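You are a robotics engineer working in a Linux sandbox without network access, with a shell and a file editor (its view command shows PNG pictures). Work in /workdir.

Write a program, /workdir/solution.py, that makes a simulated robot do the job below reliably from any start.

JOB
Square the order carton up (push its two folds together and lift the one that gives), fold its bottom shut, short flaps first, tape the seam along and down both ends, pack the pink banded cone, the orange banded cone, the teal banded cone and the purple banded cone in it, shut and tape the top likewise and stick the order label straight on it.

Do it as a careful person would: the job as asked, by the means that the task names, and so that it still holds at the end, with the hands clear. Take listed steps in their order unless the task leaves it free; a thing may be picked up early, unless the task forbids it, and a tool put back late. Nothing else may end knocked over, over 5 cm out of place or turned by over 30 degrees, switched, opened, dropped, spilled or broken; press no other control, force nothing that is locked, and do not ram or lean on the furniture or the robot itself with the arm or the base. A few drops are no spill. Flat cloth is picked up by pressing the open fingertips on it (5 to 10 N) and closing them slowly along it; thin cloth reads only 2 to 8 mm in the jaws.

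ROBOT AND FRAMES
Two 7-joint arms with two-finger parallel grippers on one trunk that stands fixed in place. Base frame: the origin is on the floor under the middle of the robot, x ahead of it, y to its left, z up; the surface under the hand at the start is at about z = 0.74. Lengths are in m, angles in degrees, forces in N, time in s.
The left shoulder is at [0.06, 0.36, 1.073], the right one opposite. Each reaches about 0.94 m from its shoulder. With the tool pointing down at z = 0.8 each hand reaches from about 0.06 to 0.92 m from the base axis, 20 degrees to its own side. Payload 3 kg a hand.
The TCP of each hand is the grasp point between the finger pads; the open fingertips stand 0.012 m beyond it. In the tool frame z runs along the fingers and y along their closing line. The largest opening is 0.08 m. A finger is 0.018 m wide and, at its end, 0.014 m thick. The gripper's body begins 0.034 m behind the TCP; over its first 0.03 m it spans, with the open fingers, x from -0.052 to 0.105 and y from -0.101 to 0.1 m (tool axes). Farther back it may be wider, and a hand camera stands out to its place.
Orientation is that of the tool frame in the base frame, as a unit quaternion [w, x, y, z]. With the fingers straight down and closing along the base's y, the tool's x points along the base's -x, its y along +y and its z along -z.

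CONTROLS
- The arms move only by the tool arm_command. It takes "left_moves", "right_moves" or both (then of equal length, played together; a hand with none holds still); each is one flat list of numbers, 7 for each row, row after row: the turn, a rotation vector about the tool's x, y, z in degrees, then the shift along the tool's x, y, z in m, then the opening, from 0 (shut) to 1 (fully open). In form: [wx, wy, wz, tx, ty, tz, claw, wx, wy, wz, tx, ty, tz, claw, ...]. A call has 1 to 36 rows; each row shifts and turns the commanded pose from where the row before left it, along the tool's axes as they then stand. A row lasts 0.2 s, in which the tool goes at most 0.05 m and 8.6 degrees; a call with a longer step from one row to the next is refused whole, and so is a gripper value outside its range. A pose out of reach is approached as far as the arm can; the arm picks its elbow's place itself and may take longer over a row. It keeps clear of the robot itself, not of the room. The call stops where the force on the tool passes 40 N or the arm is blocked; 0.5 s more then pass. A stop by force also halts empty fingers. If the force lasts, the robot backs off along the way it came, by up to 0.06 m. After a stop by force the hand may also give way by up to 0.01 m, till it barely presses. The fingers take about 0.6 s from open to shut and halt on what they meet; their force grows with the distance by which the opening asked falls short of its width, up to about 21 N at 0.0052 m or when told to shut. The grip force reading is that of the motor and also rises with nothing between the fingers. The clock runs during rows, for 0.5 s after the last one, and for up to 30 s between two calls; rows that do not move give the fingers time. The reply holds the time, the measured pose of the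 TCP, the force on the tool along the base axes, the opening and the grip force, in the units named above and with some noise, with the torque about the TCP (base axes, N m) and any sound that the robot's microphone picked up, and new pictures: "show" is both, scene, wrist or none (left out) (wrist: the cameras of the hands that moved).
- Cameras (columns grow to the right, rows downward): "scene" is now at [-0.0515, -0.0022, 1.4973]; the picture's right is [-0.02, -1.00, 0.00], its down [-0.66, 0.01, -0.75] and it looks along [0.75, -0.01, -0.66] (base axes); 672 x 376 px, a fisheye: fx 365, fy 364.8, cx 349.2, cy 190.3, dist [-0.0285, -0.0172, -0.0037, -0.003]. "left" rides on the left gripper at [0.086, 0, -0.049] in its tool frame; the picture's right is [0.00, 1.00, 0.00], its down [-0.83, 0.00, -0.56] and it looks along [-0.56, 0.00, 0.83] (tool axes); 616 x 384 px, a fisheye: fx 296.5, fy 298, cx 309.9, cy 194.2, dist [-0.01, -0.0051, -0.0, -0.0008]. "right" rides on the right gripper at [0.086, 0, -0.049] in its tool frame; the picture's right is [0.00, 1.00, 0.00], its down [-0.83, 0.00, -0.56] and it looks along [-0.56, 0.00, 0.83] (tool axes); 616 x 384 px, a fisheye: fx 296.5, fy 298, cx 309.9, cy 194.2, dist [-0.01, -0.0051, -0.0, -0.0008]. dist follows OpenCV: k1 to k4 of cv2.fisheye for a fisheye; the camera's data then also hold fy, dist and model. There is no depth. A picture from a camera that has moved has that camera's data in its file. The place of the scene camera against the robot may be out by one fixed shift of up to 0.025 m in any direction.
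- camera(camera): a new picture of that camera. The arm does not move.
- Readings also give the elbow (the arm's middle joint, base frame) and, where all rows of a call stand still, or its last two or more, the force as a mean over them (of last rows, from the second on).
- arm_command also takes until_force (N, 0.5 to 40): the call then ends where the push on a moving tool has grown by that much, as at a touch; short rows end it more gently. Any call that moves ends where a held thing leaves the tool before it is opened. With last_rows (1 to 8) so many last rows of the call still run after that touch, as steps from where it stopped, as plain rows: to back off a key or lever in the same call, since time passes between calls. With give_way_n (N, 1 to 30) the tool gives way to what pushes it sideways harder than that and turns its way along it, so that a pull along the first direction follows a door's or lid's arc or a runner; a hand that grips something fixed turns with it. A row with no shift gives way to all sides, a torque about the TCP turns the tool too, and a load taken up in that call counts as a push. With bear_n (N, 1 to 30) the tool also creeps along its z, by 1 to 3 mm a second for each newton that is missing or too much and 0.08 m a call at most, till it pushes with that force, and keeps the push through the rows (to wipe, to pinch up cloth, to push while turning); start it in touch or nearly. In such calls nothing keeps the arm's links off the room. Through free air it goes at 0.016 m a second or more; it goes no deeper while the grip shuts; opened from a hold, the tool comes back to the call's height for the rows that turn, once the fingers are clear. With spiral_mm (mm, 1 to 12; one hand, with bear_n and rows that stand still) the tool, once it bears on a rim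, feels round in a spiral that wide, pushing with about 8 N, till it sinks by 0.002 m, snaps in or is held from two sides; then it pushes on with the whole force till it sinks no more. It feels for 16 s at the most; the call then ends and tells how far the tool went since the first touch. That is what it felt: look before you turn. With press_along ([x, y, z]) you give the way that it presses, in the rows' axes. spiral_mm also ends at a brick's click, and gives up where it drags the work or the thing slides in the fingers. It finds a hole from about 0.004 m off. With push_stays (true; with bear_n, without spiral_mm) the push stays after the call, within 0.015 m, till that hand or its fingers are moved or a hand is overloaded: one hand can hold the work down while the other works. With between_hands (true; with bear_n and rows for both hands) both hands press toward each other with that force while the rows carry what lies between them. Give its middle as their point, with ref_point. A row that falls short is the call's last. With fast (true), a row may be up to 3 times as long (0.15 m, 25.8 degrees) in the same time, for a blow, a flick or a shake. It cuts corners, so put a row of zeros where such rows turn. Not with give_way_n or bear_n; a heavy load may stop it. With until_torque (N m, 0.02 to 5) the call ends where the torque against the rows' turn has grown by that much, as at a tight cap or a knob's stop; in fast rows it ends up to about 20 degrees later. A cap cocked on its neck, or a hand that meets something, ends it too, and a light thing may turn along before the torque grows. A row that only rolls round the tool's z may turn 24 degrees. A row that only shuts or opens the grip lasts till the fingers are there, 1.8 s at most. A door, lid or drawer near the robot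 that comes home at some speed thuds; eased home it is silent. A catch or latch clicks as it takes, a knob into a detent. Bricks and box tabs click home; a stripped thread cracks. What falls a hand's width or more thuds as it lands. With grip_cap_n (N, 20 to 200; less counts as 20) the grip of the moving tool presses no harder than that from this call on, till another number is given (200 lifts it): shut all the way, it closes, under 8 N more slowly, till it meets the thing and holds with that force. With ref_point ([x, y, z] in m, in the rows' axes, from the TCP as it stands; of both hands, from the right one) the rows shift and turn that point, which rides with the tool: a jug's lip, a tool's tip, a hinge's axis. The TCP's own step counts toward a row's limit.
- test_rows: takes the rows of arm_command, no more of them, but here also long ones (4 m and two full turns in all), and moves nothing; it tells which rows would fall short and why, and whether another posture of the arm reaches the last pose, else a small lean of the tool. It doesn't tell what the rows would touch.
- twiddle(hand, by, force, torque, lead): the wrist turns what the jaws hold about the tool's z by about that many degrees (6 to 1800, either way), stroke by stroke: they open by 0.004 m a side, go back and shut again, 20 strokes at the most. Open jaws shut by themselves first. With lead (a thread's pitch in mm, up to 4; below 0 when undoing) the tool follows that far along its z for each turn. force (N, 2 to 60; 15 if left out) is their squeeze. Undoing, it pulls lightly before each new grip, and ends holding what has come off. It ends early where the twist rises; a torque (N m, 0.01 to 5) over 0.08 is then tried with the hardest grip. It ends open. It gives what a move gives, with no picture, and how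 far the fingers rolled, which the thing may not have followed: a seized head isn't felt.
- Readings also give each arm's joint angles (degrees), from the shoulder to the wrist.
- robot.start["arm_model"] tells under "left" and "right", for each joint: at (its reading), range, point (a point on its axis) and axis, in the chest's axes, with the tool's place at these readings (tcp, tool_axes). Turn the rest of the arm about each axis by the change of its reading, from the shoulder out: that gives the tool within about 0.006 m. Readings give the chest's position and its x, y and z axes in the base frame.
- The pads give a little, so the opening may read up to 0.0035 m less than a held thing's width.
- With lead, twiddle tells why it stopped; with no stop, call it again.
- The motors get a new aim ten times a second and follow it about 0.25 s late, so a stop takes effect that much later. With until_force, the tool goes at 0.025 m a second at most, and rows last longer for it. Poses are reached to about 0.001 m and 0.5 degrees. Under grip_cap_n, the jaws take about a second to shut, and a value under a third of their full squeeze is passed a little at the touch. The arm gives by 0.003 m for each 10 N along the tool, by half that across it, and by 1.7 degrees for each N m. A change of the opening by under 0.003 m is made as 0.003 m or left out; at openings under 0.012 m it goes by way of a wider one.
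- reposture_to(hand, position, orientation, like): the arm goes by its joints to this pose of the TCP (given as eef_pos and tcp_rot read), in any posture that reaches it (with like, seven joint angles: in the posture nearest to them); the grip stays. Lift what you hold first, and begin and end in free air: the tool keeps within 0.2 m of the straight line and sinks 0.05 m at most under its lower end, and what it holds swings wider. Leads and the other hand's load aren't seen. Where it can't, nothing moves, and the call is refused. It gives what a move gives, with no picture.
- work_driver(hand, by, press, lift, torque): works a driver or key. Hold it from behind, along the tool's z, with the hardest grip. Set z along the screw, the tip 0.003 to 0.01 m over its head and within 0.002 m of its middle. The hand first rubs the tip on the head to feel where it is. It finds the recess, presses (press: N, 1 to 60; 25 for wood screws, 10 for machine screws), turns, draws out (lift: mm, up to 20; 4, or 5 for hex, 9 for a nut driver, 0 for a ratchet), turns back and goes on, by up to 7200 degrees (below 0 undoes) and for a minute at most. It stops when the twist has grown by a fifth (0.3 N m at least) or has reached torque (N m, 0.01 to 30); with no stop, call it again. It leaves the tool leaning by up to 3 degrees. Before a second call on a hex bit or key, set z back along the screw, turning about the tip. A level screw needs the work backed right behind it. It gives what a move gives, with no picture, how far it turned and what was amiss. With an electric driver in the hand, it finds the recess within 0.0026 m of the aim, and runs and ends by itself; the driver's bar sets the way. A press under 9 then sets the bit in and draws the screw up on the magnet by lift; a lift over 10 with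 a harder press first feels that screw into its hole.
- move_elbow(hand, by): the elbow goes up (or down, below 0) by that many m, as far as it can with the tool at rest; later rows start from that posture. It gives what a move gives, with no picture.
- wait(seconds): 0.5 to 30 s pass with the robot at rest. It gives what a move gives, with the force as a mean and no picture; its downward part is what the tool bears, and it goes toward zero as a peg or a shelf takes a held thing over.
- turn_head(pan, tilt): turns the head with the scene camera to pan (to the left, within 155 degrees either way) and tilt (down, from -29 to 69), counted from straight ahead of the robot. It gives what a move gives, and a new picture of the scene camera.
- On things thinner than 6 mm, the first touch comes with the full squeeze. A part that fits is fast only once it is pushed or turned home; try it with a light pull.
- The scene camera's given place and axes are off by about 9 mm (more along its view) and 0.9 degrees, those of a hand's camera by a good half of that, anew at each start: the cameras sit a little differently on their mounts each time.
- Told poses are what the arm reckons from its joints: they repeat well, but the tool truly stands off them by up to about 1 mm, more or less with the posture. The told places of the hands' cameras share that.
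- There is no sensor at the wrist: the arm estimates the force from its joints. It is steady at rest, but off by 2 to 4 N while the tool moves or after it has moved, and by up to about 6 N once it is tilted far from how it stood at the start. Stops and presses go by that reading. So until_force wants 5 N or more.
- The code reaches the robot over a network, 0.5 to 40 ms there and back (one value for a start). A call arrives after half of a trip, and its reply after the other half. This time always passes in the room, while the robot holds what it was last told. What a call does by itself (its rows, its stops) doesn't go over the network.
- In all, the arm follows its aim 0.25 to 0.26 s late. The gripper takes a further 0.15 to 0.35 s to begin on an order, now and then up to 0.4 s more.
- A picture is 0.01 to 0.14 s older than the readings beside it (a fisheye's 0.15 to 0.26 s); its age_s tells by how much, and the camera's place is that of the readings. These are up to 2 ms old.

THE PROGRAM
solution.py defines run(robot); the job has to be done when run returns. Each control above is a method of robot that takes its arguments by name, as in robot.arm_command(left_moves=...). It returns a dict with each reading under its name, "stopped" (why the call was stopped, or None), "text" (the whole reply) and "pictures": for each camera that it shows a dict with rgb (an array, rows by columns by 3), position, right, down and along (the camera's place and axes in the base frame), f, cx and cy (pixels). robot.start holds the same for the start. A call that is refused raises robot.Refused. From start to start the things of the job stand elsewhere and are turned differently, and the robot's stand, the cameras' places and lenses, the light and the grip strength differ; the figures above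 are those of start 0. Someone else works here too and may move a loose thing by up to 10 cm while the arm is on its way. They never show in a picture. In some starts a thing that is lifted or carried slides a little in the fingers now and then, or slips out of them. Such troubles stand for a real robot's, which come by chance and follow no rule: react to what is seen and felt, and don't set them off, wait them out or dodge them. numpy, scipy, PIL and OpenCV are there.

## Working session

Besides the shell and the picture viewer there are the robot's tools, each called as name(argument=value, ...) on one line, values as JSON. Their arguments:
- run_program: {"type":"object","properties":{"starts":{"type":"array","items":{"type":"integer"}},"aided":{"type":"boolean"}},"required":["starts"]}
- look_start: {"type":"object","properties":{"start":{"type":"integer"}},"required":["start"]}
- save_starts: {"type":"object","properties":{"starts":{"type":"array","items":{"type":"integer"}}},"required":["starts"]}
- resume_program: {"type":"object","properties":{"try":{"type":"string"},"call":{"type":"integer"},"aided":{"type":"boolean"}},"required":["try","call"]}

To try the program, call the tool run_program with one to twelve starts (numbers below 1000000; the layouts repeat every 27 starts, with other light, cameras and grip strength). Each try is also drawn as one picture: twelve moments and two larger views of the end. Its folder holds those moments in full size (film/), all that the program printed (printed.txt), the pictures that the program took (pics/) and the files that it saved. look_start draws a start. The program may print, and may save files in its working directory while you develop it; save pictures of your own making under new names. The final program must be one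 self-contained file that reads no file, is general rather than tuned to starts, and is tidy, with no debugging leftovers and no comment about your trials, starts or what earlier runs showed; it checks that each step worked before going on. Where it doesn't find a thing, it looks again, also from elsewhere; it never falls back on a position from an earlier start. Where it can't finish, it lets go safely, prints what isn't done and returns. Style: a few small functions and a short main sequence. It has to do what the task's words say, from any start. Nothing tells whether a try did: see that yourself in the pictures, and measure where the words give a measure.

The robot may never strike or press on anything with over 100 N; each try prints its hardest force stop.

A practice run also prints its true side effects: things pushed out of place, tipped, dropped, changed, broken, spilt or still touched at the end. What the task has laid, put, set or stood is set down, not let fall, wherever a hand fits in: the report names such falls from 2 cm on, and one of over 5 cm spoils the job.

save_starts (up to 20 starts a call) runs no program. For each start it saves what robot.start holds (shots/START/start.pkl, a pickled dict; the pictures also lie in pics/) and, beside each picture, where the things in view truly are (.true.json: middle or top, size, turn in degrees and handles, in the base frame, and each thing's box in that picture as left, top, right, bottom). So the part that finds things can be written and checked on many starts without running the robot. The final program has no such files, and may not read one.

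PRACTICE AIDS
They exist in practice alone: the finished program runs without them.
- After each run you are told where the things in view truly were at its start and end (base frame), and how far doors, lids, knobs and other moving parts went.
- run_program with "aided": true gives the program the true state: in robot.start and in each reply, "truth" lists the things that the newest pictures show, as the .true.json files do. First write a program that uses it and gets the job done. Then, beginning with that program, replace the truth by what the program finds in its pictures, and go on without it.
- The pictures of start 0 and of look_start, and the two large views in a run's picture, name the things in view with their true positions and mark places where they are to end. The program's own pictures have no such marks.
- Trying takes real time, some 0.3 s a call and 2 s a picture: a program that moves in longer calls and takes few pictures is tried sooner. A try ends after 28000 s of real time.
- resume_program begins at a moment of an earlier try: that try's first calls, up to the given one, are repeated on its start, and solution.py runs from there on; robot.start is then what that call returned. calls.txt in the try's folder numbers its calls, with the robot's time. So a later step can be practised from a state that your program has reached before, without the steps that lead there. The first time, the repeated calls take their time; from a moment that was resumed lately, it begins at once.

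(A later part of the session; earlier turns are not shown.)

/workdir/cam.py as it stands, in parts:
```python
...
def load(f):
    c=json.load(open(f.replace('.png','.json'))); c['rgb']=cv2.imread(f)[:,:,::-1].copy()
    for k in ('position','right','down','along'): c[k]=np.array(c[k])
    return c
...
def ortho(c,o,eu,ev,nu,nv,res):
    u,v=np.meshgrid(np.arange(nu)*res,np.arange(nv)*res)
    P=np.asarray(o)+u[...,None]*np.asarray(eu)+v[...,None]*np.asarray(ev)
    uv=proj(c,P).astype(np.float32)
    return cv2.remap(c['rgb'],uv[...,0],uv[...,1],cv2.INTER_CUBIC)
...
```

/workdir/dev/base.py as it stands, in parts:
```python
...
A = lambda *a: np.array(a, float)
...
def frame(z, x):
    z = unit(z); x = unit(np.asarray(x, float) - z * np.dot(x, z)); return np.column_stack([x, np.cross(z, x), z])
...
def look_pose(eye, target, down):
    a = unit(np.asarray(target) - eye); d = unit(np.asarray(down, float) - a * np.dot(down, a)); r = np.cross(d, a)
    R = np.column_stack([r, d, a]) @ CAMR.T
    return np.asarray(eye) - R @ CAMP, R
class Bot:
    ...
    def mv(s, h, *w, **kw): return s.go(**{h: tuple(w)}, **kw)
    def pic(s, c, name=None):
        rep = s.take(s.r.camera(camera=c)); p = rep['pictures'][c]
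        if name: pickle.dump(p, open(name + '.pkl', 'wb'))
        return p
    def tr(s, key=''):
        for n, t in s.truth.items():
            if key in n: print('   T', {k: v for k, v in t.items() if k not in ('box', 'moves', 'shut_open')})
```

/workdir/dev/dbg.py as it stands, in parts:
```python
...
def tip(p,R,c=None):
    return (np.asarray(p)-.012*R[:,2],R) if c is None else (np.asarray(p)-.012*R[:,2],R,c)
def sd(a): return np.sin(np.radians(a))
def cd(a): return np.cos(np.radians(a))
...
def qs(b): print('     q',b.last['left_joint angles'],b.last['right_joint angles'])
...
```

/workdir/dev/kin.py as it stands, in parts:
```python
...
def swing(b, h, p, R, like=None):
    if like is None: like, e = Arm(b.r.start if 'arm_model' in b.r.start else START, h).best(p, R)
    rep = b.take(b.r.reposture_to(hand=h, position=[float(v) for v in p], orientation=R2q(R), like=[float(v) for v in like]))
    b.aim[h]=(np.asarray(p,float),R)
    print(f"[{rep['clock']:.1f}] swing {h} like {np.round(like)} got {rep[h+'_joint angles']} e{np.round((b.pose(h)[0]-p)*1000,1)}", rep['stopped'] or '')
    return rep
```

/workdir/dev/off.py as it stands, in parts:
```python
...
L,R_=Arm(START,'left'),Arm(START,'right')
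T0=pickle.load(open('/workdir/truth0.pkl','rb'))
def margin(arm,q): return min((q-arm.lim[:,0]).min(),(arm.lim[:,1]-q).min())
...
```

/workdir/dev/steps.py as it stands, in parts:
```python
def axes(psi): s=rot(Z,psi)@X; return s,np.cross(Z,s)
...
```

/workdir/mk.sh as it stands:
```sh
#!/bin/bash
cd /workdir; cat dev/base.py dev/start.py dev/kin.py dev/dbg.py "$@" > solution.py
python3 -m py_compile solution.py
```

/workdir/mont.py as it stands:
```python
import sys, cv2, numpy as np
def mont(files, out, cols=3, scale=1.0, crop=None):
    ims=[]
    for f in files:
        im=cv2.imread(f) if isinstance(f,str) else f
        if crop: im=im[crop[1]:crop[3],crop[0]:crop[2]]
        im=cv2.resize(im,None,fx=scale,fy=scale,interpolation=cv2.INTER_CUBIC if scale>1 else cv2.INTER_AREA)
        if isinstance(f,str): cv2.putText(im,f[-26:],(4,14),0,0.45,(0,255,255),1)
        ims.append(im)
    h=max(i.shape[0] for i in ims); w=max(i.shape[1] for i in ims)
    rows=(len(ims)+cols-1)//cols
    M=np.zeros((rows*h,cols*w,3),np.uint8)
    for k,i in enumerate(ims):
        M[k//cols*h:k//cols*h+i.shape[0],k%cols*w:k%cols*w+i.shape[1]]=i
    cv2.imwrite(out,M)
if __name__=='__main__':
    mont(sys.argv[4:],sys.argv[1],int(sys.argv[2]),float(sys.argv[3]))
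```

View /workdir/v/a.png

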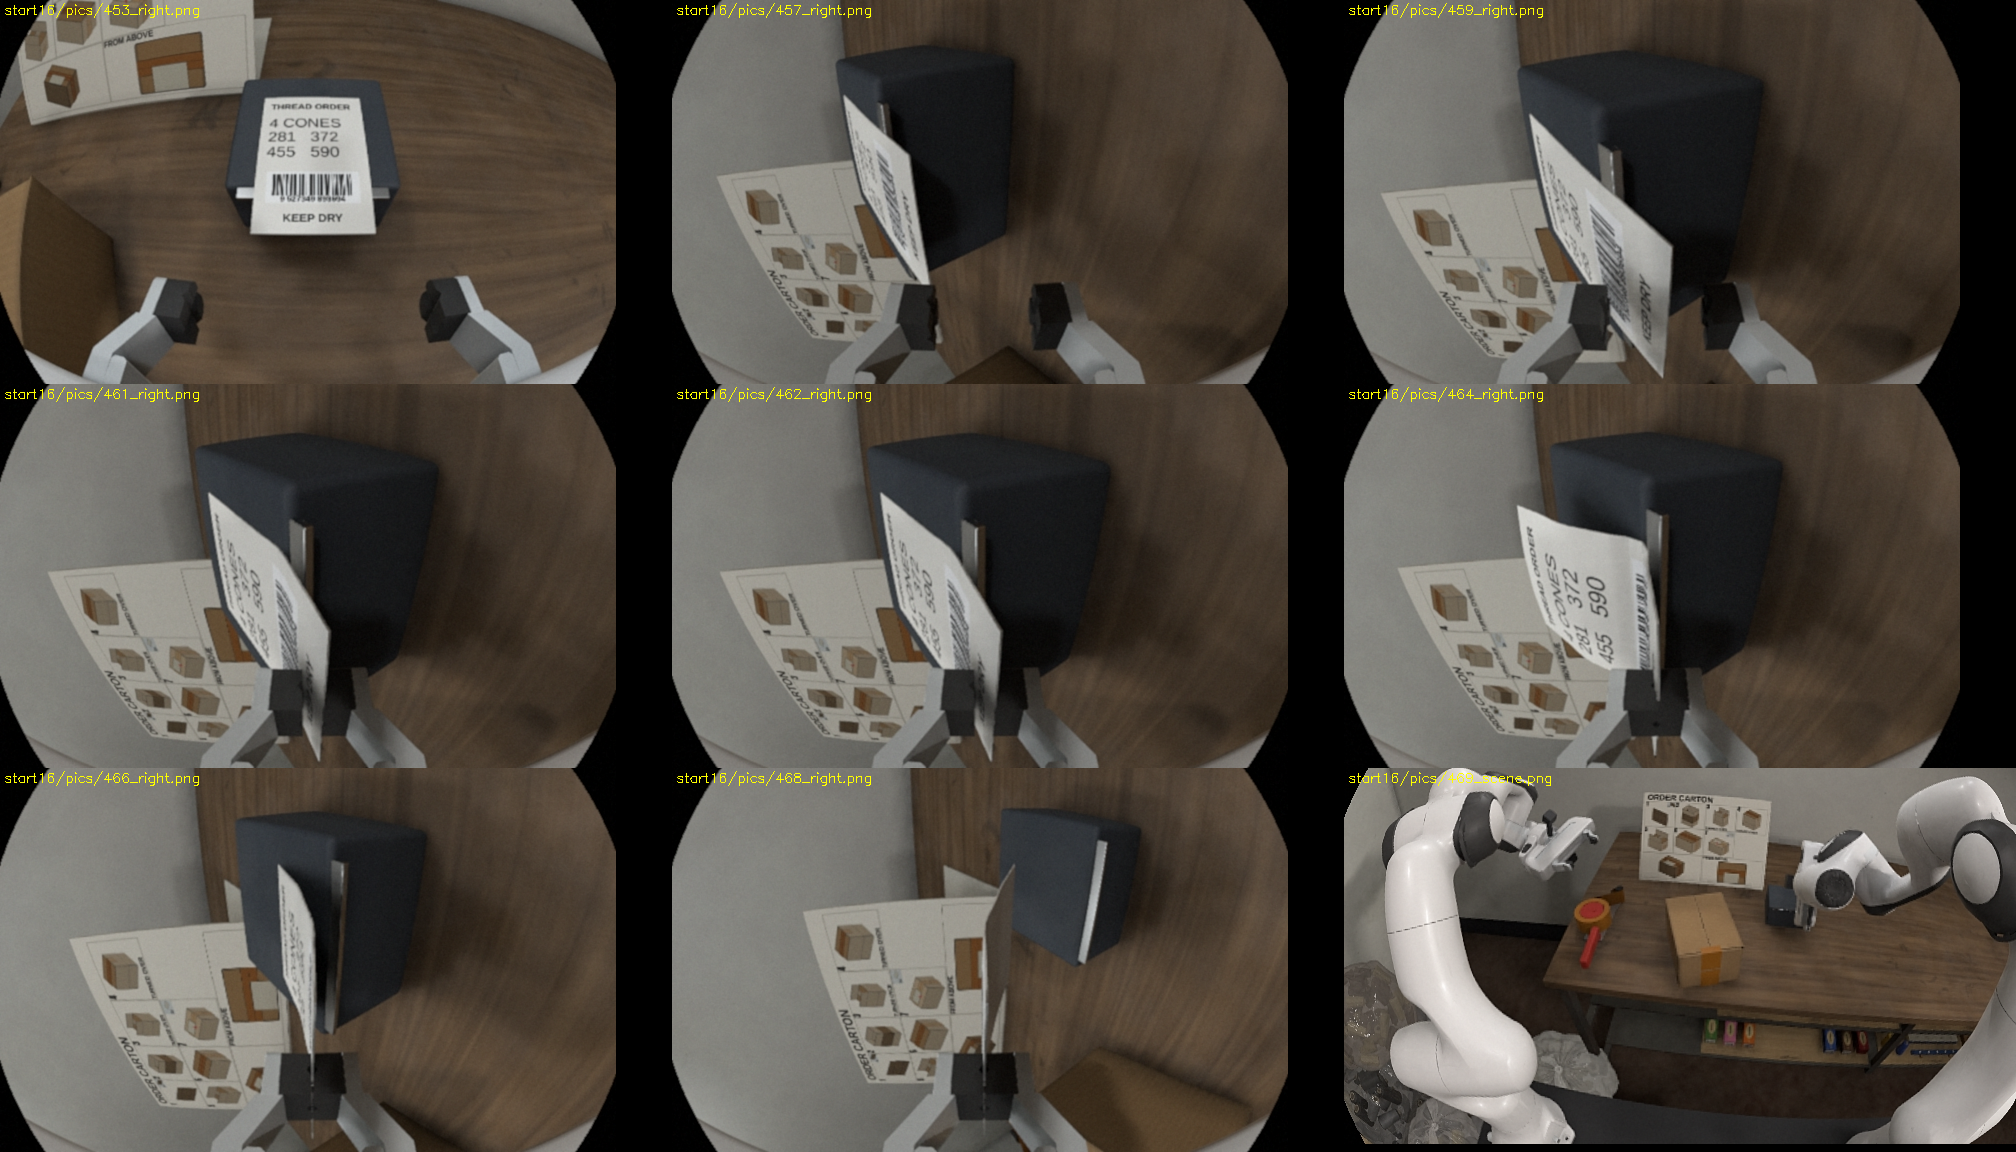

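```bash
cd /workdir; cat > dev/e29.py <<'E'
def run(robot):
    b = Bot(robot); b.claw['right']=0; c=A(.5985,.065,.865); s,t=axes(18.5)
    def hand(x,z,tau): return c-t*.037+s*x+Z*z,frame(s*cd(tau)-Z*sd(tau),-t)
    b.mv('right',*hand(-.03,.13,35)); qs(b)
    swing(b,'left',*look_pose(c+t*.15+Z*.07,c-t*.037+Z*.02,-t-Z)); b.pic('left'); b.tr('order label')
    for a,tau in ((44,35),(36,35),(28,38),(20,42),(12,45)):
        b.mv('right',*hand(.057-.106*cd(a),.106*sd(a),tau),step=.005); b.pic('left'); b.tr('order label')
    qs(b)
    R=frame(-Z*cd(25)-t*sd(25),-t); R=frame(-Z*cd(25)-t*sd(25),t)
    swing(b,'left',*tip(c-t*.037+s*.03+Z*.06,R)); b.mv('left',None,None,0); b.mv('left',*tip(c-t*.037+s*.03+Z*.0,R),step=.005); b.pic('left'); b.tr('order label')
    b.mv('right',None,None,.3); b.pic('left'); b.tr('order label')
    b.mv('right',*hand(-.09,.03,45),step=.005); b.pic('left'); b.tr('order label')
E
./mk.sh dev/steps.py dev/e29.py
```

```text
(no output)
```

resume_program(try="044_start16", call=399, aided=true)

```text
start 16: the program crashed; ended at 533 s after 14 calls; force stops 0; side effects: order label is still touched; order gun is still touched; picture: runs/045_start16/film.png
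truly, at the start (base frame, m): pink banded cone middle [0.682, -0.276, 0.787], turned -107.0 degrees; order carton inside top [0.6, 0.175, 0.818], turned -90.0 degrees; orange banded cone middle [0.563, -0.308, 0.787], turned 139.0 degrees; teal banded cone middle [0.482, -0.264, 0.787], turned 120.0 degrees; purple banded cone middle [0.495, -0.177, 0.787], turned -10.0 degrees; order label middle [0.765, -0.175, 0.815], turned -90.0 degrees; order carton left wall middle [0.655, 0.205, 0.748], turned to 2.0 degrees (shut 90.0, open 0.0); order carton left bottom flap middle [0.56, 0.205, 0.748], turned to 0.0 degrees (shut 90.0, open 0.0); order carton front bottom flap middle [0.556, 0.175, 0.742], turned to 0.0 degrees (shut 90.0, open 0.0); order carton back wall middle [0.655, 0.025, 0.751], turned to 178.0 degrees (shut 90.0, open 0.0); order carton back bottom flap middle [0.556, 0.025, 0.751], turned to 0.0 degrees (shut 90.0, open 0.0); order carton left top flap middle [0.75, 0.205, 0.748], turned to 0.0 degrees (shut 90.0, open 0.0); order carton front top flap middle [0.754, 0.175, 0.742], turned to 0.0 degrees (shut 90.0, open 0.0); order carton right wall middle [0.655, -0.005, 0.744], turned to 2.0 degrees (shut 90.0, open 0.0); order carton right bottom flap middle [0.56, -0.005, 0.744], turned to -0.0 degrees (shut 90.0, open 0.0); order carton back top flap middle [0.754, 0.025, 0.751], turned to 0.0 degrees (shut 90.0, open 0.0)
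truly, at the end (base frame, m): order carton middle [0.572, 0.138, 0.802], turned 18.0 degrees; order label middle [0.614, 0.033, 0.878], turned -71.0 degrees; order carton back top flap middle [0.608, 0.028, 0.863], turned to 90.3 degrees (shut 90.0, open 0.0); order carton left top flap middle [0.53, 0.044, 0.859], turned to 90.6 degrees (shut 90.0, open 0.0); order carton front top flap middle [0.583, 0.102, 0.863], turned to 90.1 degrees (shut 90.0, open 0.0); order carton back wall middle [0.62, -0.008, 0.802], turned to 90.3 degrees (shut 90.0, open 0.0); order carton right top flap middle [0.661, 0.086, 0.858], turned to 91.7 degrees (shut 90.0, open 0.0); order carton left wall middle [0.494, 0.032, 0.802], turned to 89.7 degrees (shut 90.0, open 0.0); order carton right wall middle [0.697, 0.098, 0.802], turned to 89.7 degrees (shut 90.0, open 0.0); red tape gun middle [0.64, 0.383, 0.77], turned 5.0 degrees; label feeder middle [0.791, -0.175, 0.777], turned -90.0 degrees; leaflet middle [1.004, 0.1, 0.873], turned -90.0 degrees
truly, parts that move: order carton left wall turns from 90 (shut) to 0 (open) degrees: 2 at the start, 2 to 89.7 on the way, 89.7 at the end; order carton left bottom flap turns from 90 (shut) to 0 (open) degrees: 0 at the start, 0 to 0 on the way, 0 at the end; order carton front bottom flap turns from 90 (shut) to 0 (open) degrees: 0 at the start, 0 to 0 on the way, 0 at the end; order carton back wall turns from 90 (shut) to 0 (open) degrees: 178 at the start, 90.3 to 178 on the way, 90.3 at the end; order carton back bottom flap turns from 90 (shut) to 0 (open) degrees: 0 at the start, 0 to 0 on the way, 0 at the end; order carton left top flap turns from 90 (shut) to 0 (open) degrees: 0 at the start, 0 to 91.2 on the way, 90.6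 at the end; order carton front top flap turns from 90 (shut) to 0 (open) degrees: 0 at the start, 0 to 90.2 on the way, 90.1 at the end; order carton right wall turns from 90 (shut) to 0 (open) degrees: 2 at the start, 2 to 89.7 on the way, 89.7 at the end
he commanded pose is now the measured one
   T {'name': 'order label', 'centre': [0.619, 0.034, 0.956], 'size': [0.076, 0.114, 0.0], 'yaw': -71.0, 'tilt': 47, 'foot_top_z': [0.917, 0.996]}
[528.6] r p[0.5913 0.0245 0.9395] e[-0.7  0.7  0.9] a0.4 F[-3.5  2.3 -3.1] o0.0004 g29.8   
   T {'name': 'order label', 'centre': [0.631, 0.038, 0.902], 'size': [0.076, 0.114, 0.0], 'yaw': -71.0, 'tilt': 44, 'foot_top_z': [0.865, 0.94]}
[529.8] r p[0.5831 0.0213 0.928 ] e[0.1 0.5 0.7] a0.3 F[-3.1  4.9  0.9] o0.0004 g30.2   
   T {'name': 'order label', 'centre': [0.627, 0.036, 0.897], 'size': [0.076, 0.114, 0.0], 'yaw': -71.0, 'tilt': 35, 'foot_top_z': [0.865, 0.929]}
[530.9] r p[0.5758 0.0191 0.9157] e[0.3 0.8 0.9] a0.3 F[-3.3  2.9 -0.2] o0.0004 g30.5   
   T {'name': 'order label', 'centre': [0.622, 0.035, 0.89], 'size': [0.076, 0.114, 0.0], 'yaw': -71.0, 'tilt': 27, 'foot_top_z': [0.865, 0.916]}
[532.1] r p[0.57   0.0167 0.9021] e[0.2 0.3 0.8] a0.4 F[-3.4  3.3  0.9] o0.0004 g30.1   
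   T {'name': 'order label', 'centre': [0.618, 0.033, 0.884], 'size': [0.076, 0.114, 0.0], 'yaw': -71.0, 'tilt': 17, 'foot_top_z': [0.865, 0.903]}
[533.2] r p[0.5663 0.0166 0.8906] e[0.3 1.5 3.6] a0.7 F[-0.4  1.5  4.9] o0.0004 g30.1   
   T {'name': 'order label', 'centre': [0.614, 0.033, 0.878], 'size': [0.076, 0.114, 0.0], 'yaw': -71.0, 'tilt': 1, 'foot_top_z': [0.864, 0.891]}
     q [-2.5, 42.2, 0.5, 119.8, 103.6, 107.9, 13.4] [25.4, 24.5, 8.5, 118.0, -119.4, 15.0, 38.0]
Traceback (most recent call last):
  File "solution.py", line 268, in run
    swing(b,'left',*tip(c-t*.037+s*.03+Z*.06,R)); b.mv('left',None,None,0); b.mv('left',*tip(c-t*.037+s*.03+Z*.0,R),step=.005); b.pic('left'); b.tr('order label')
    ~~~~~^^^^^^^^^^^^^^^^^^^^^^^^^^^^^^^^^^^^^^^
  File "solution.py", line 107, in swing
    rep = b.take(b.r.reposture_to(hand=h, position=[float(v) for v in p], orientation=R2q(R), like=[float(v) for v in like]))
                 ~~~~~~~~~~~~~~~~^^^^^^^^^^^^^^^^^^^^^^^^^^^^^^^^^^^^^^^^^^^^^^^^^^^^^^^^^^^^^^^^^^^^^^^^^^^^^^^^^^^^^^^^^^^
Refused: it found no way there; nothing moved
```

```bash
cd /workdir; f=$(ls runs/045_start16/pics/*left.png | tail -9); python3 mont.py v/a.png 3 1 $f
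```

```text
(no output)
```

View /workdir/v/a.png

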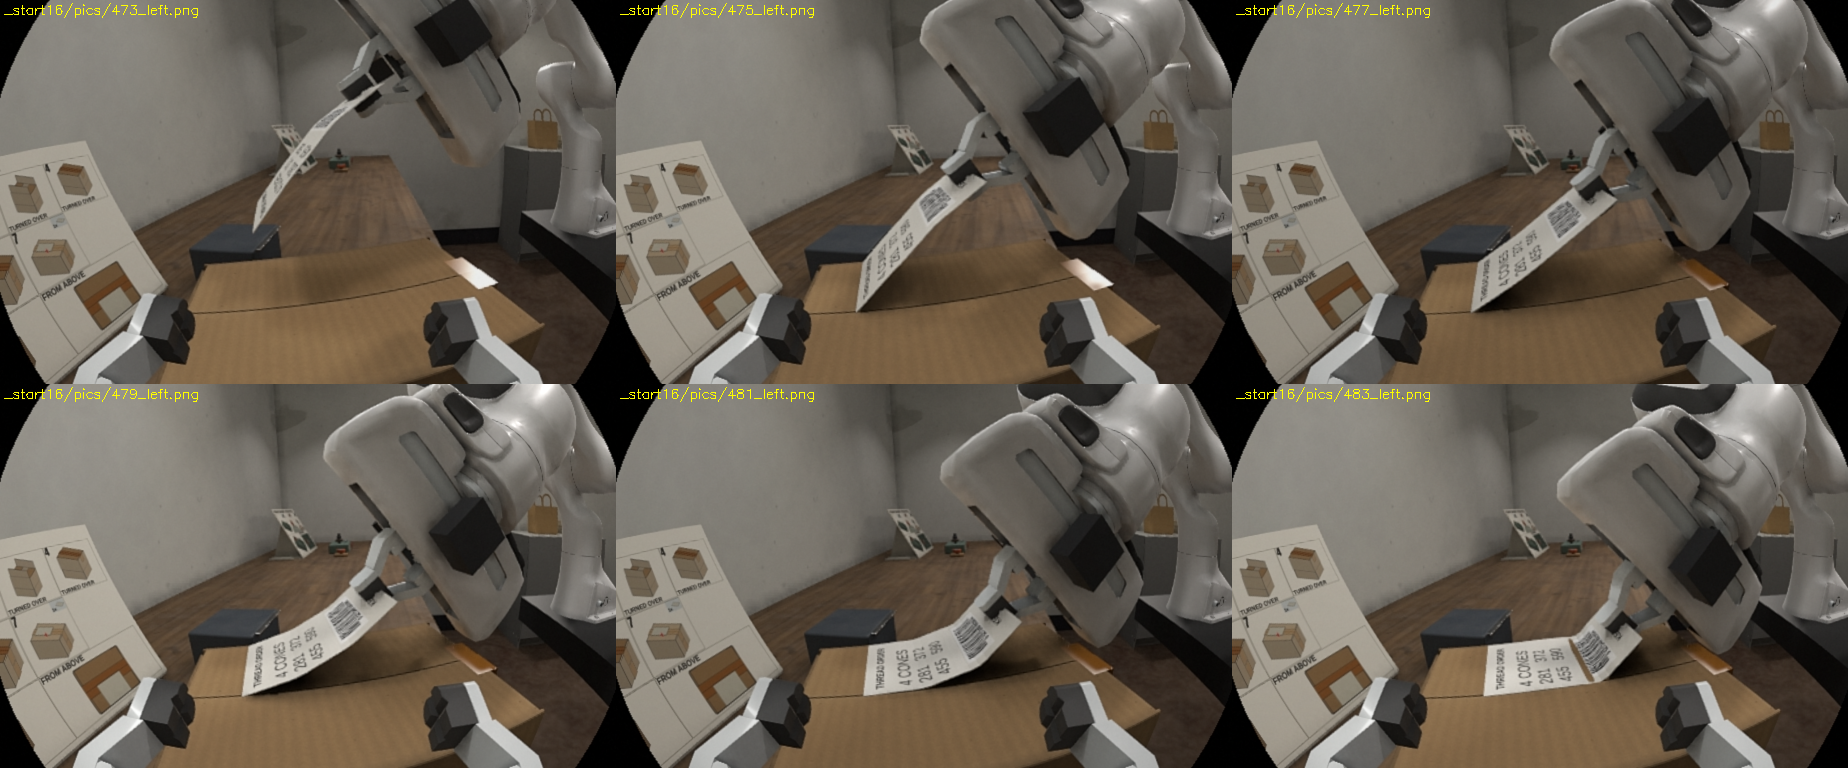

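```bash
cd /workdir; tail -8 runs/045_start16/calls.txt; head -4 runs/045_start16/printed.txt | cut -c1-250; cat > dev/e29.py <<'E'
def run(robot):
    b = Bot(robot); b.claw['right']=0; c=A(.5985,.065,.865); s,t=axes(18.5)
    def hand(x,z,tau): return c-t*.037+s*x+Z*z,frame(s*cd(tau)-Z*sd(tau),-t)
    def see(): b.pic('left'); b.tr('order label')
    b.mv('right',*hand(-.043,.03,48),step=.005); see()
    b.mv('right',None,None,.2); see()
    b.mv('right',*hand(-.055,.034,52),step=.005); see()
    b.mv('right',*hand(-.075,.04,55),step=.005); see()
    b.mv('right',*hand(-.09,.06,55),step=.005); see()
    b.mv('right',*hand(-.06,.1,55),0); see()
    R=frame(-Z,-t)
    b.mv('right',*tip(c-t*.037+s*.045+Z*.05,R)); b.mv('right',*tip(c-t*.037+s*.045-Z*.003,R),step=.01); see()
    b.mv('right',*tip(c-t*.037-s*.045-Z*.003,R),step=.005); see()
    b.mv('right',*tip(c-t*.037-s*.045+Z*.08,R),step=.01); see()
E
./mk.sh dev/steps.py dev/e29.py
```

```text
405 529.8 s arm_command
406 529.8 s camera
407 530.9 s arm_command
408 530.9 s camera
409 532.1 s arm_command
410 532.1 s camera
411 533.2 s arm_command
412 533.2 s camera
[523.8] r p[0.5813 0.0211 0.9949] e[-0.5  0.7 -0.1] a0.2 F[-2.6  3.5 -1.9] o0.0004 g30.5   
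     q [-15.9, 34.0, -5.2, 94.5, 62.8, 123.0, 31.1] [25.5, 14.1, 8.3, 119.2, -119.8, 15.3, 37.7]
[525.6] swing left like [  2.  43.   0. 126. 114. 105.  10.] got [-2.5, 42.2, 0.4, 119.8, 103.7, 107.9, 13.3] e[20.5 25.2 40.6] stopped (left hand): the arm was blocked; the commanded pose is now the measured one
   T {'name': 'order label', 'centre': [0.619, 0.034, 0.956], 'size': [0.076, 0.114, 0.0], 'yaw': -71.0, 'tilt': 47, 'foot_top_z': [0.917, 0.996]}
```

resume_program(try="045_start16", call=410, aided=true)

```text
start 16: the program ran to its end; ended at 550 s after 19 calls; force stops 0; side effects: order gun is still touched; picture: runs/046_start16/film.png
truly, at the start (base frame, m): pink banded cone middle [0.682, -0.276, 0.787], turned -107.0 degrees; order carton inside top [0.6, 0.175, 0.818], turned -90.0 degrees; orange banded cone middle [0.563, -0.308, 0.787], turned 139.0 degrees; teal banded cone middle [0.482, -0.264, 0.787], turned 120.0 degrees; purple banded cone middle [0.495, -0.177, 0.787], turned -10.0 degrees; order label middle [0.765, -0.175, 0.815], turned -90.0 degrees; order carton left wall middle [0.655, 0.205, 0.748], turned to 2.0 degrees (shut 90.0, open 0.0); order carton left bottom flap middle [0.56, 0.205, 0.748], turned to 0.0 degrees (shut 90.0, open 0.0); order carton front bottom flap middle [0.556, 0.175, 0.742], turned to 0.0 degrees (shut 90.0, open 0.0); order carton back wall middle [0.655, 0.025, 0.751], turned to 178.0 degrees (shut 90.0, open 0.0); order carton back bottom flap middle [0.556, 0.025, 0.751], turned to 0.0 degrees (shut 90.0, open 0.0); order carton left top flap middle [0.75, 0.205, 0.748], turned to 0.0 degrees (shut 90.0, open 0.0); order carton front top flap middle [0.754, 0.175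, 0.742], turned to 0.0 degrees (shut 90.0, open 0.0); order carton right wall middle [0.655, -0.005, 0.744], turned to 2.0 degrees (shut 90.0, open 0.0); order carton right bottom flap middle [0.56, -0.005, 0.744], turned to -0.0 degrees (shut 90.0, open 0.0); order carton back top flap middle [0.754, 0.025, 0.751], turned to 0.0 degrees (shut 90.0, open 0.0)
truly, at the end (base frame, m): order carton middle [0.506, 0.119, 0.802], turned 12.0 degrees; order label middle [0.531, 0.008, 0.865], turned -78.0 degrees; order carton back top flap middle [0.529, 0.006, 0.863], turned to 90.3 degrees (shut 90.0, open 0.0); order carton right top flap middle [0.589, 0.058, 0.858], turned to 91.6 degrees (shut 90.0, open 0.0); order carton front top flap middle [0.513, 0.082, 0.863], turned to 90.1 degrees (shut 90.0, open 0.0); order carton right wall middle [0.626, 0.065, 0.802], turned to 89.7 degrees (shut 90.0, open 0.0); order carton left top flap middle [0.454, 0.03, 0.859], turned to 90.6 degrees (shut 90.0, open 0.0); order carton back wall middle [0.537, -0.031, 0.802], turned to 90.3 degrees (shut 90.0, open 0.0); order carton left wall middle [0.417, 0.022, 0.802], turned to 89.7 degrees (shut 90.0, open 0.0); red tape gun middle [0.641, 0.384, 0.77], turned 6.0 degrees; label feeder middle [0.791, -0.175, 0.777], turned -90.0 degrees; leaflet middle [1.004, 0.1, 0.873], turned -90.0 degrees
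truly, parts that move: order carton left wall turns from 90 (shut) to 0 (open) degrees: 2 at the start, 2 to 89.7 on the way, 89.7 at the end; order carton left bottom flap turns from 90 (shut) to 0 (open) degrees: 0 at the start, 0 to 0 on the way, 0 at the end; order carton front bottom flap turns from 90 (shut) to 0 (open) degrees: 0 at the start, 0 to 0 on the way, 0 at the end; order carton back wall turns from 90 (shut) to 0 (open) degrees: 178 at the start, 90.3 to 178 on the way, 90.3 at the end; order carton back bottom flap turns from 90 (shut) to 0 (open) degrees: 0 at the start, 0 to 90 on the way, 90 at the end; order carton left top flap turns from 90 (shut) to 0 (open) degrees: 0 at the start, 0 to 91.2 on the way, 90.6 at the end; order carton front top flap turns from 90 (shut) to 0 (open) degrees: 0 at the start, 0 to 90.2 on the way, 90.1 at the end; order carton right wall turns from 90 (shut) to 0 (open) degrees: 2 at the start, 2 to 89.7 on the way, 89.7 at the end
[533.0] r p[0.5692 0.0164 0.8947] e[-0.3  0.1 -0.3] a0.2 F[-3.5  3.  -0.5] o0.0004 g29.9   
   T {'name': 'order label', 'centre': [0.616, 0.032, 0.88], 'size': [0.076, 0.114, 0.0], 'yaw': -71.0, 'tilt': 0, 'foot_top_z': [0.865, 0.895]}
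[534.0] r p[0.5691 0.0163 0.8947] e[-0.4  0.  -0.3] a0.2 F[-3.7  2.6 -0.6] o0.0163 g0.0   
   T {'name': 'order label', 'centre': [0.613, 0.031, 0.877], 'size': [0.076, 0.114, 0.0], 'yaw': -71.0, 'tilt': 3, 'foot_top_z': [0.865, 0.89]}
[535.1] r p[0.5577 0.0123 0.8993] e[-0.4 -0.2  0.3] a0.3 F[-3.3  2.7 -1. ] o0.0163 g0.0   
   T {'name': 'order label', 'centre': [0.611, 0.03, 0.875], 'size': [0.076, 0.114, 0.0], 'yaw': -71.0, 'tilt': 10, 'foot_top_z': [0.865, 0.885]}
[536.7] r p[0.5389 0.0057 0.9047] e[-0.2 -0.4 -0.3] a0.4 F[-1.7  1.3 -0.6] o0.0163 g0.0   
   T {'name': 'order label', 'centre': [0.61, 0.03, 0.866], 'size': [0.076, 0.114, 0.0], 'yaw': -71.0, 'tilt': 2, 'foot_top_z': [0.865, 0.867]}
[538.3] r p[0.5249 0.0005 0.9255] e[ 0.  -0.9  0.5] a0.4 F[-1.9  3.9 -1.3] o0.0163 g0.0   
   T {'name': 'order label', 'centre': [0.61, 0.03, 0.866], 'size': [0.076, 0.114, 0.0], 'yaw': -71.0, 'tilt': 2, 'foot_top_z': [0.865, 0.867]}
[539.7] r p[0.5531 0.0102 0.9649] e[-0.2 -0.7 -0.1] a0.4 F[-3.   1.9 -0.1] o0.0 g21.5   
   T {'name': 'order label', 'centre': [0.61, 0.03, 0.866], 'size': [0.076, 0.114, 0.0], 'yaw': -71.0, 'tilt': 2, 'foot_top_z': [0.865, 0.867]}
[541.5] r p[0.6521 0.0443 0.9262] e[-0.8  0.1 -0.8] a0.4 F[-1.7 -0.4  0.9] o0.0 g21.8   
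[543.2] r p[0.6528 0.0444 0.8774] e[-0.1  0.2  3.4] a0.2 F[-2.9 -0.5  7.7] o0.0 g21.6   
   T {'name': 'order label', 'centre': [0.61, 0.03, 0.865], 'size': [0.076, 0.114, 0.0], 'yaw': -71.0, 'tilt': 0, 'foot_top_z': [0.864, 0.865]}
[547.3] r p[0.5691 0.0169 0.8774] e[1.5 1.3 3.4] a0.3 F[3.3 1.5 6.3] o0.0 g21.6   
   T {'name': 'order label', 'centre': [0.532, 0.008, 0.865], 'size': [0.076, 0.114, 0.0], 'yaw': -78.0, 'tilt': 0, 'foot_top_z': [0.864, 0.865]}
[549.9] r p[0.5667 0.0158 0.9569] e[-0.9  0.2 -0.1] a0.3 F[-1.6  1.9 -0.1] o0.0 g21.0   
   T {'name': 'order label', 'centre': [0.531, 0.008, 0.865], 'size': [0.076, 0.114, 0.0], 'yaw': -78.0, 'tilt': 0, 'foot_top_z': [0.864, 0.865]}
```

```bash
cd /workdir; f=$(ls runs/046_start16/pics/*left.png | tail -9); python3 mont.py v/a.png 3 1 $f
```

```text
(no output)
```

View /workdir/v/a.png

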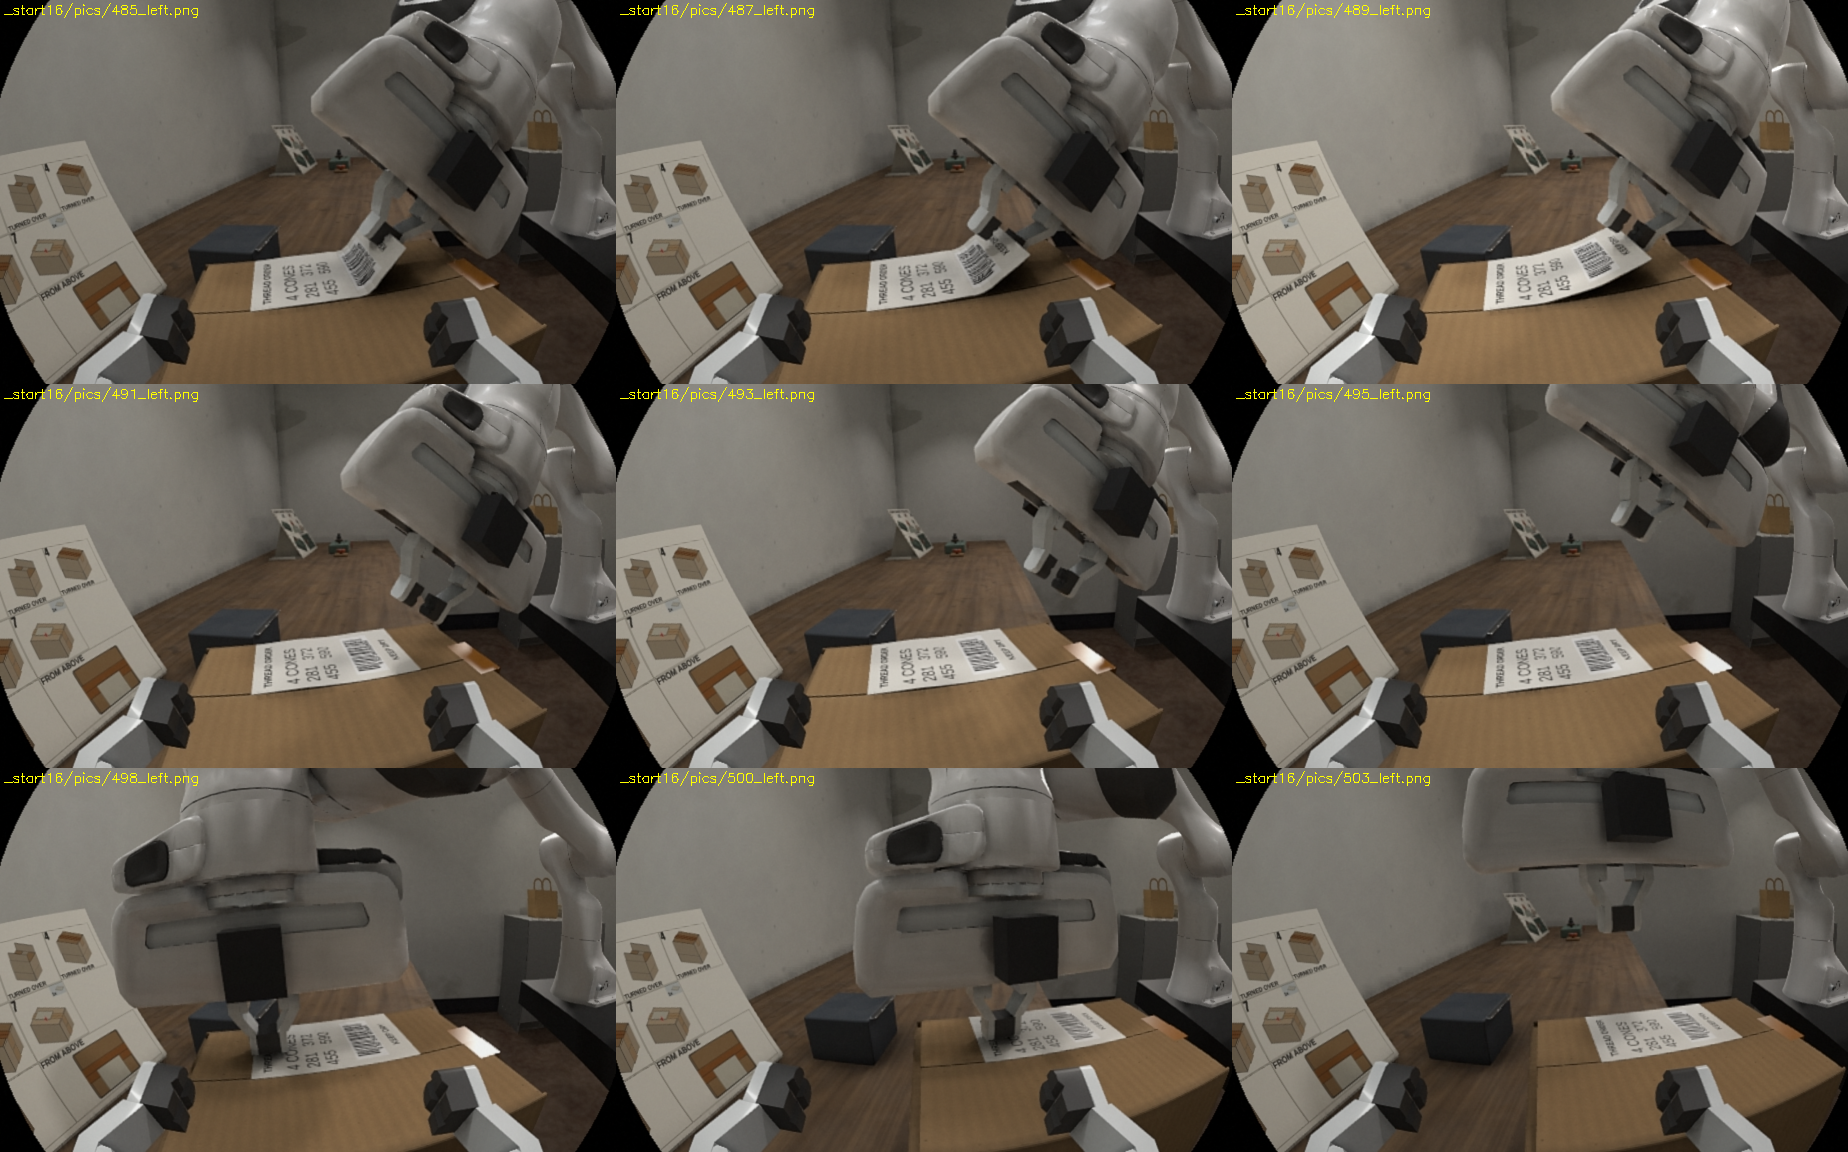

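```bash
cd /workdir; python3 - <<'E'
import pickle,numpy as np,cv2,json
from cam import *
T=pickle.load(open('truth0.pkl','rb'))
tiles=[]
def P(x,y): return (int((0.65-y)*250),int((1.1-x)*250))
for k in range(27):
    c=load(f'shots/{k}/pics/000_scene.png')
    im=ortho(c,[1.1,.65,.74],[0,-1,0],[-1,0,0],330,215,.004).copy()
    def rect(ce,sz,yaw,col):
        a=np.radians(yaw); u=np.array([np.cos(a),np.sin(a)]); v=np.array([-u[1],u[0]])
        pts=[P(*(np.array(ce[:2])+u*sz[0]/2*i+v*sz[1]/2*j)) for i,j in((1,1),(1,-1),(-1,-1),(-1,1))]
        cv2.polylines(im,[np.array(pts)],True,col,1)
    for n,t in T[k].items():
        if 'cone' in n: cv2.circle(im,P(*t['centre'][:2]),6,(0,255,0),1)
        elif n in('label feeder','red tape gun','leaflet','order label'): rect(t['centre'],t['size'],t['yaw'],(255,255,0))
        elif n=='order carton inside':
            a=np.radians(t['yaw']); u=np.array([np.cos(a),np.sin(a)]); rect(np.array(t['top'][:2])+np.array([-u[1],u[0]])*.055+u*.075,(.36,.27),t['yaw'],(0,255,255))
    cv2.putText(im,str(k),(3,14),0,.5,(255,255,255),2)
    cv2.line(im,P(.5,.02),P(.5,-.02),(255,0,0),1); cv2.line(im,P(.52,0),P(.48,0),(255,0,0),1)
    tiles.append(im)
tiles+= [tiles[0]*0]*3
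cv2.imwrite('v/a.png',np.vstack([np.hstack(tiles[i:i+6]) for i in range(0,30,6)])[:,:,::-1])
print(sorted({tuple(t['foot_top_z'])[0] for k in T for n,t in T[k].items() if 'cone' in n}))
E
```

```text
[0.74]
```

View /workdir/v/a.png

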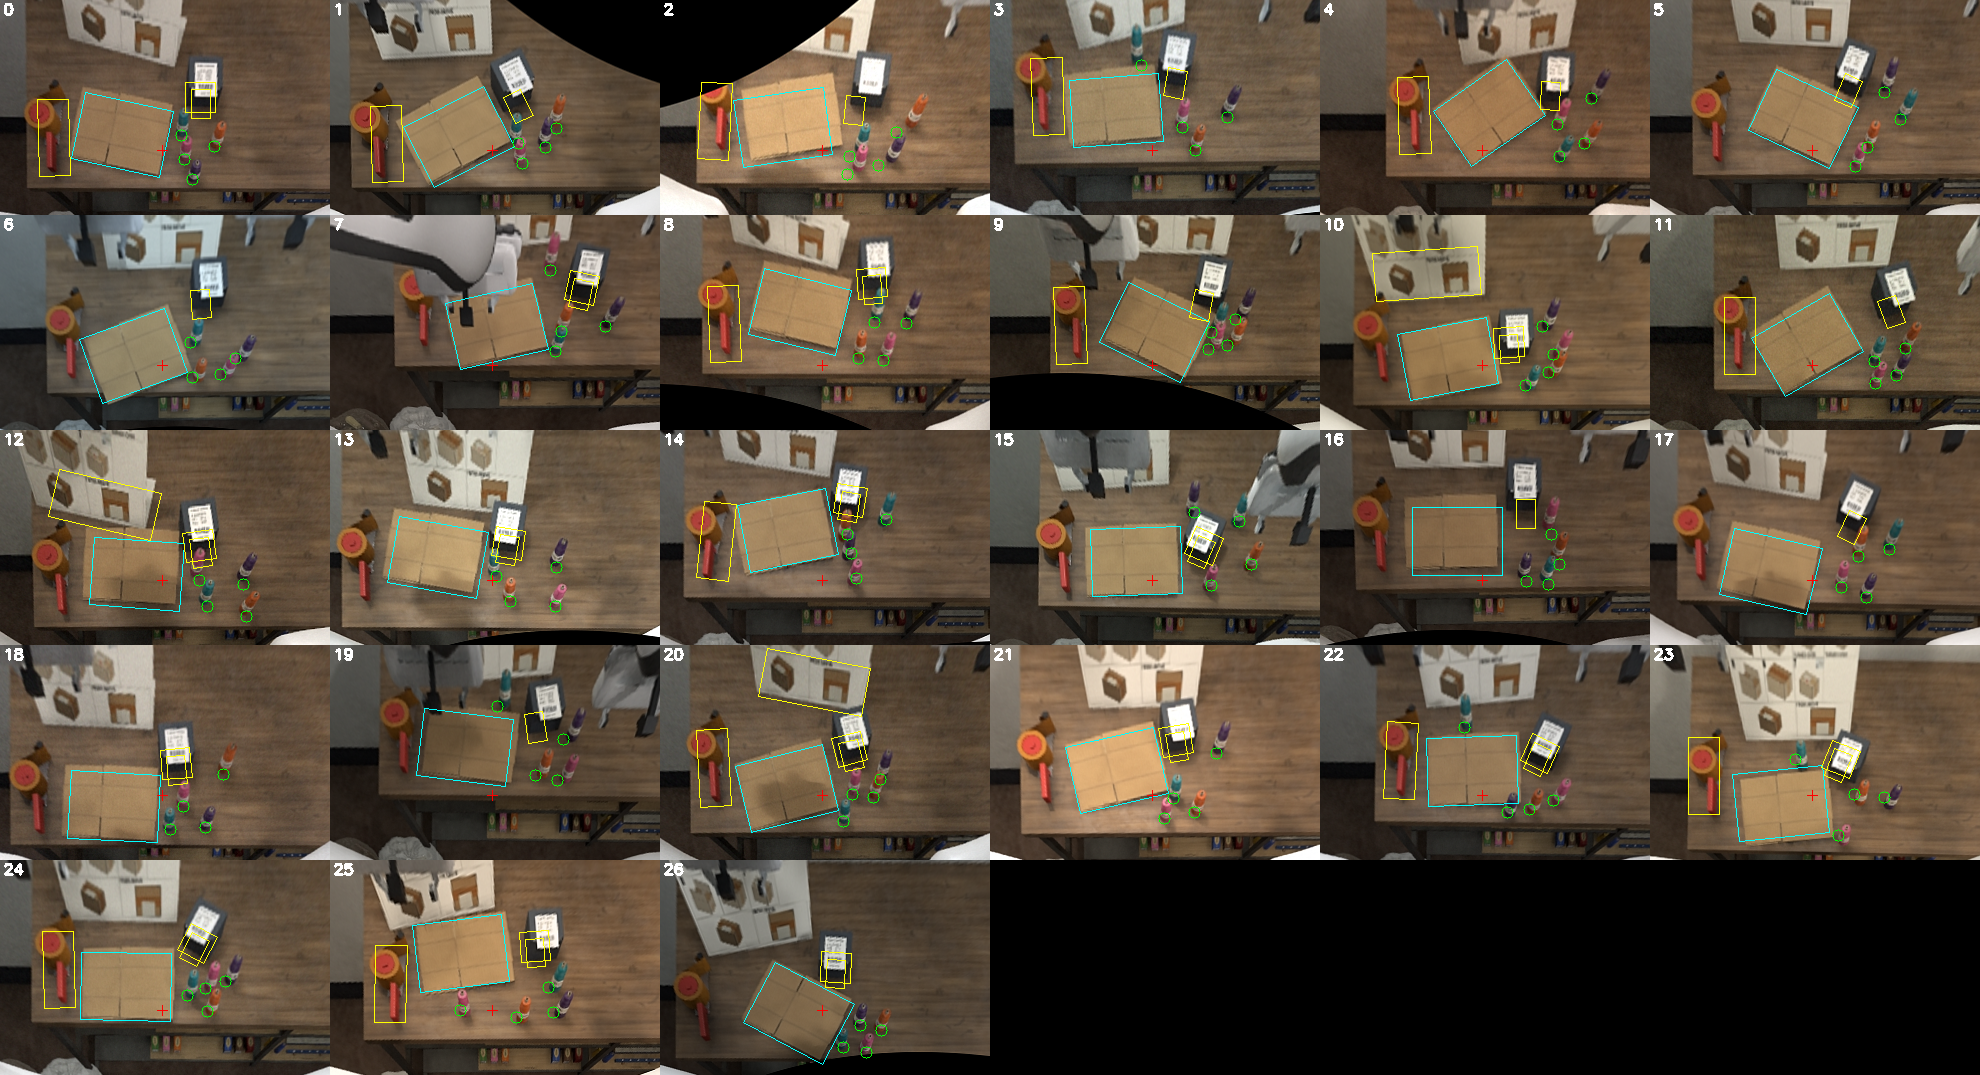

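```bash
cd /workdir; cat dev/e1.py dev/e3.py; for r in runs/0[01][0-9]_start*; do echo $r $(wc -l < $r/calls.txt); done | tr '\n' ';'; echo; head -c 600 runs/039_start16/calls.txt; ls runs/039_start16
```

```text
def run(robot):
    b = Bot(robot)
    b.go(right=(A(.45,-.35,1.1),DOWN))
    for eye,tg,d in [((.685,.395,.92),(.685,.40,.77),X),((.69,.30,.90),(.68,.40,.77),Y),((.66,.27,.86),(.66,.40,.77),Y+Z),((.77,.46,.90),(.68,.41,.77),-Y),((.68,.53,.88),(.68,.41,.77),-Y),((.5,.25,.88),(.52,.42,.77),Y+Z)]:
        p,R=look_pose(A(*eye),A(*tg),d)
        b.mv('left',b.pose('left')[0]*A(1,1,0)+A(0,0,.98))
        b.mv('left',A(p[0],p[1],.98),R)
        r=b.mv('left',p,R,show='wrist')
    b.mv('left',b.pose('left')[0]*A(1,1,0)+A(0,0,1.05))
    b.mv('left',A(.55,.35,1.1),DOWN)
    for eye,tg,d in [((.66,-.153,.98),(.68,-.153,.81),X),((.56,-.153,.96),(.67,-.153,.81),X),((.66,-.30,.90),(.66,-.153,.81),Y+Z)]:
        p,R=look_pose(A(*eye),A(*tg),d)
        b.mv('right',b.pose('right')[0]*A(1,1,0)+A(0,0,1.0))
        b.mv('right',A(p[0],p[1],1.0),R)
        r=b.mv('right',p,R,show='wrist')
    # the left hand seen by the right camera
    b.mv('right',A(.55,-.3,1.1),DOWN)
    b.mv('left',A(.62,.1,1.05),DOWN)
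    p,R=look_pose(A(.62,-.2,1.08),A(.62,.1,1.12),Z)
    r=b.mv('right',p,R,show='both')
    r=b.mv('left',None,rot(Z,90)@DOWN); b.pic('right');b.pic('scene')
    r=b.mv('left',None,rot(Z,90)@DOWN,0); b.mv('left',None,None); b.pic('right');b.pic('left')
ROLLER=A(-.182,-.033,0)
def gp(c,lean):
    R=rot(Y,lean)@frame(-Y,Z); return c-R@ROLLER,R
def st(b):
    r=b.r.wait(seconds=.5); print('     F',r['left_force'],'T',r['left_torque'],r['left_opening'])
def run(robot):
    b = Bot(robot); b.claw['left']=0
    p,R=look_pose(A(.63,-.09,.885),A(.63,.1,.79),Y+Z)
    b.mv('right',A(p[0],p[1]-.05,1.0),R)
    c=A(.58,.11,.7525+.013)
    b.mv('left',*gp(c+Z*.01,15),step=.03); st(b)
    b.mv('right',p,R,show='wrist')
    b.mv('left',*gp(c-Z*.01,15),until_force=6); st(b)
    p0,R0=b.pose('left'); c=p0+R0@ROLLER; print(c)
    b.mv('left',*gp(c-Z*.002,15)); st(b); b.pic('right')
    for d in (.01,.03,.06):
        b.mv('left',b.pose('left')[0]+X*(.01 if d<.02 else .03),None,step=.005); st(b); b.pic('right')
    b.mv('left',b.pose('left')[0]+X*.02+Z*.02,None,step=.005); st(b); b.pic('right'); b.tr('inside'); b.tr('tape')
    p0,R0=b.pose('left'); c=p0+R0@ROLLER
    for l in (0,-20,-35):
        b.mv('left',*gp(c,l),step=.01); st(b); b.pic('right')
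    b.mv('left',b.pose('left')[0]+X*.02+Z*.02,None,step=.005); st(b); b.pic('right');b.pic('scene'); b.tr('inside'); b.tr('tape')
runs/003_start0 11;runs/004_start0 40;runs/005_start16 24;runs/006_start16 30;runs/007_start16 26;runs/008_start16 63;runs/009_start16 9;runs/010_start16 42;runs/011_start16 56;runs/012_start16 74;runs/013_start16 74;runs/014_start16 109;runs/015_start16 110;runs/016_start16 101;runs/017_start16 120;runs/018_start16 151;runs/019_start16 143;
1 1.2 s turn_head
2 4.2 s arm_command
3 5.2 s arm_command
4 6.6 s arm_command
5 8.5 s arm_command
6 9.6 s arm_command
7 9.6 s camera
8 12.0 s arm_command
9 14.1 s arm_command
10 15.6 s arm_command
11 16.3 s arm_command
12 17.6 s arm_command
13 18.4 s arm_command
14 19.5 s arm_command
15 21.2 s arm_command
16 21.3 s camera
17 22.0 s arm_command
18 22.0 s camera
19 23.0 s arm_command
20 23.0 s camera
21 24.1 s arm_command
22 24.1 s camera
23 25.7 s arm_command
24 25.7 s camera
25 27.2 s arm_command
26 28.0 s arm_command
27 28.7 s arm_command
28 28.7 s camera
29 30.1 s arm_command
30 32.2 s arm_ccalls.txt
film
film.png
pics
printed.txt
solution.py
```

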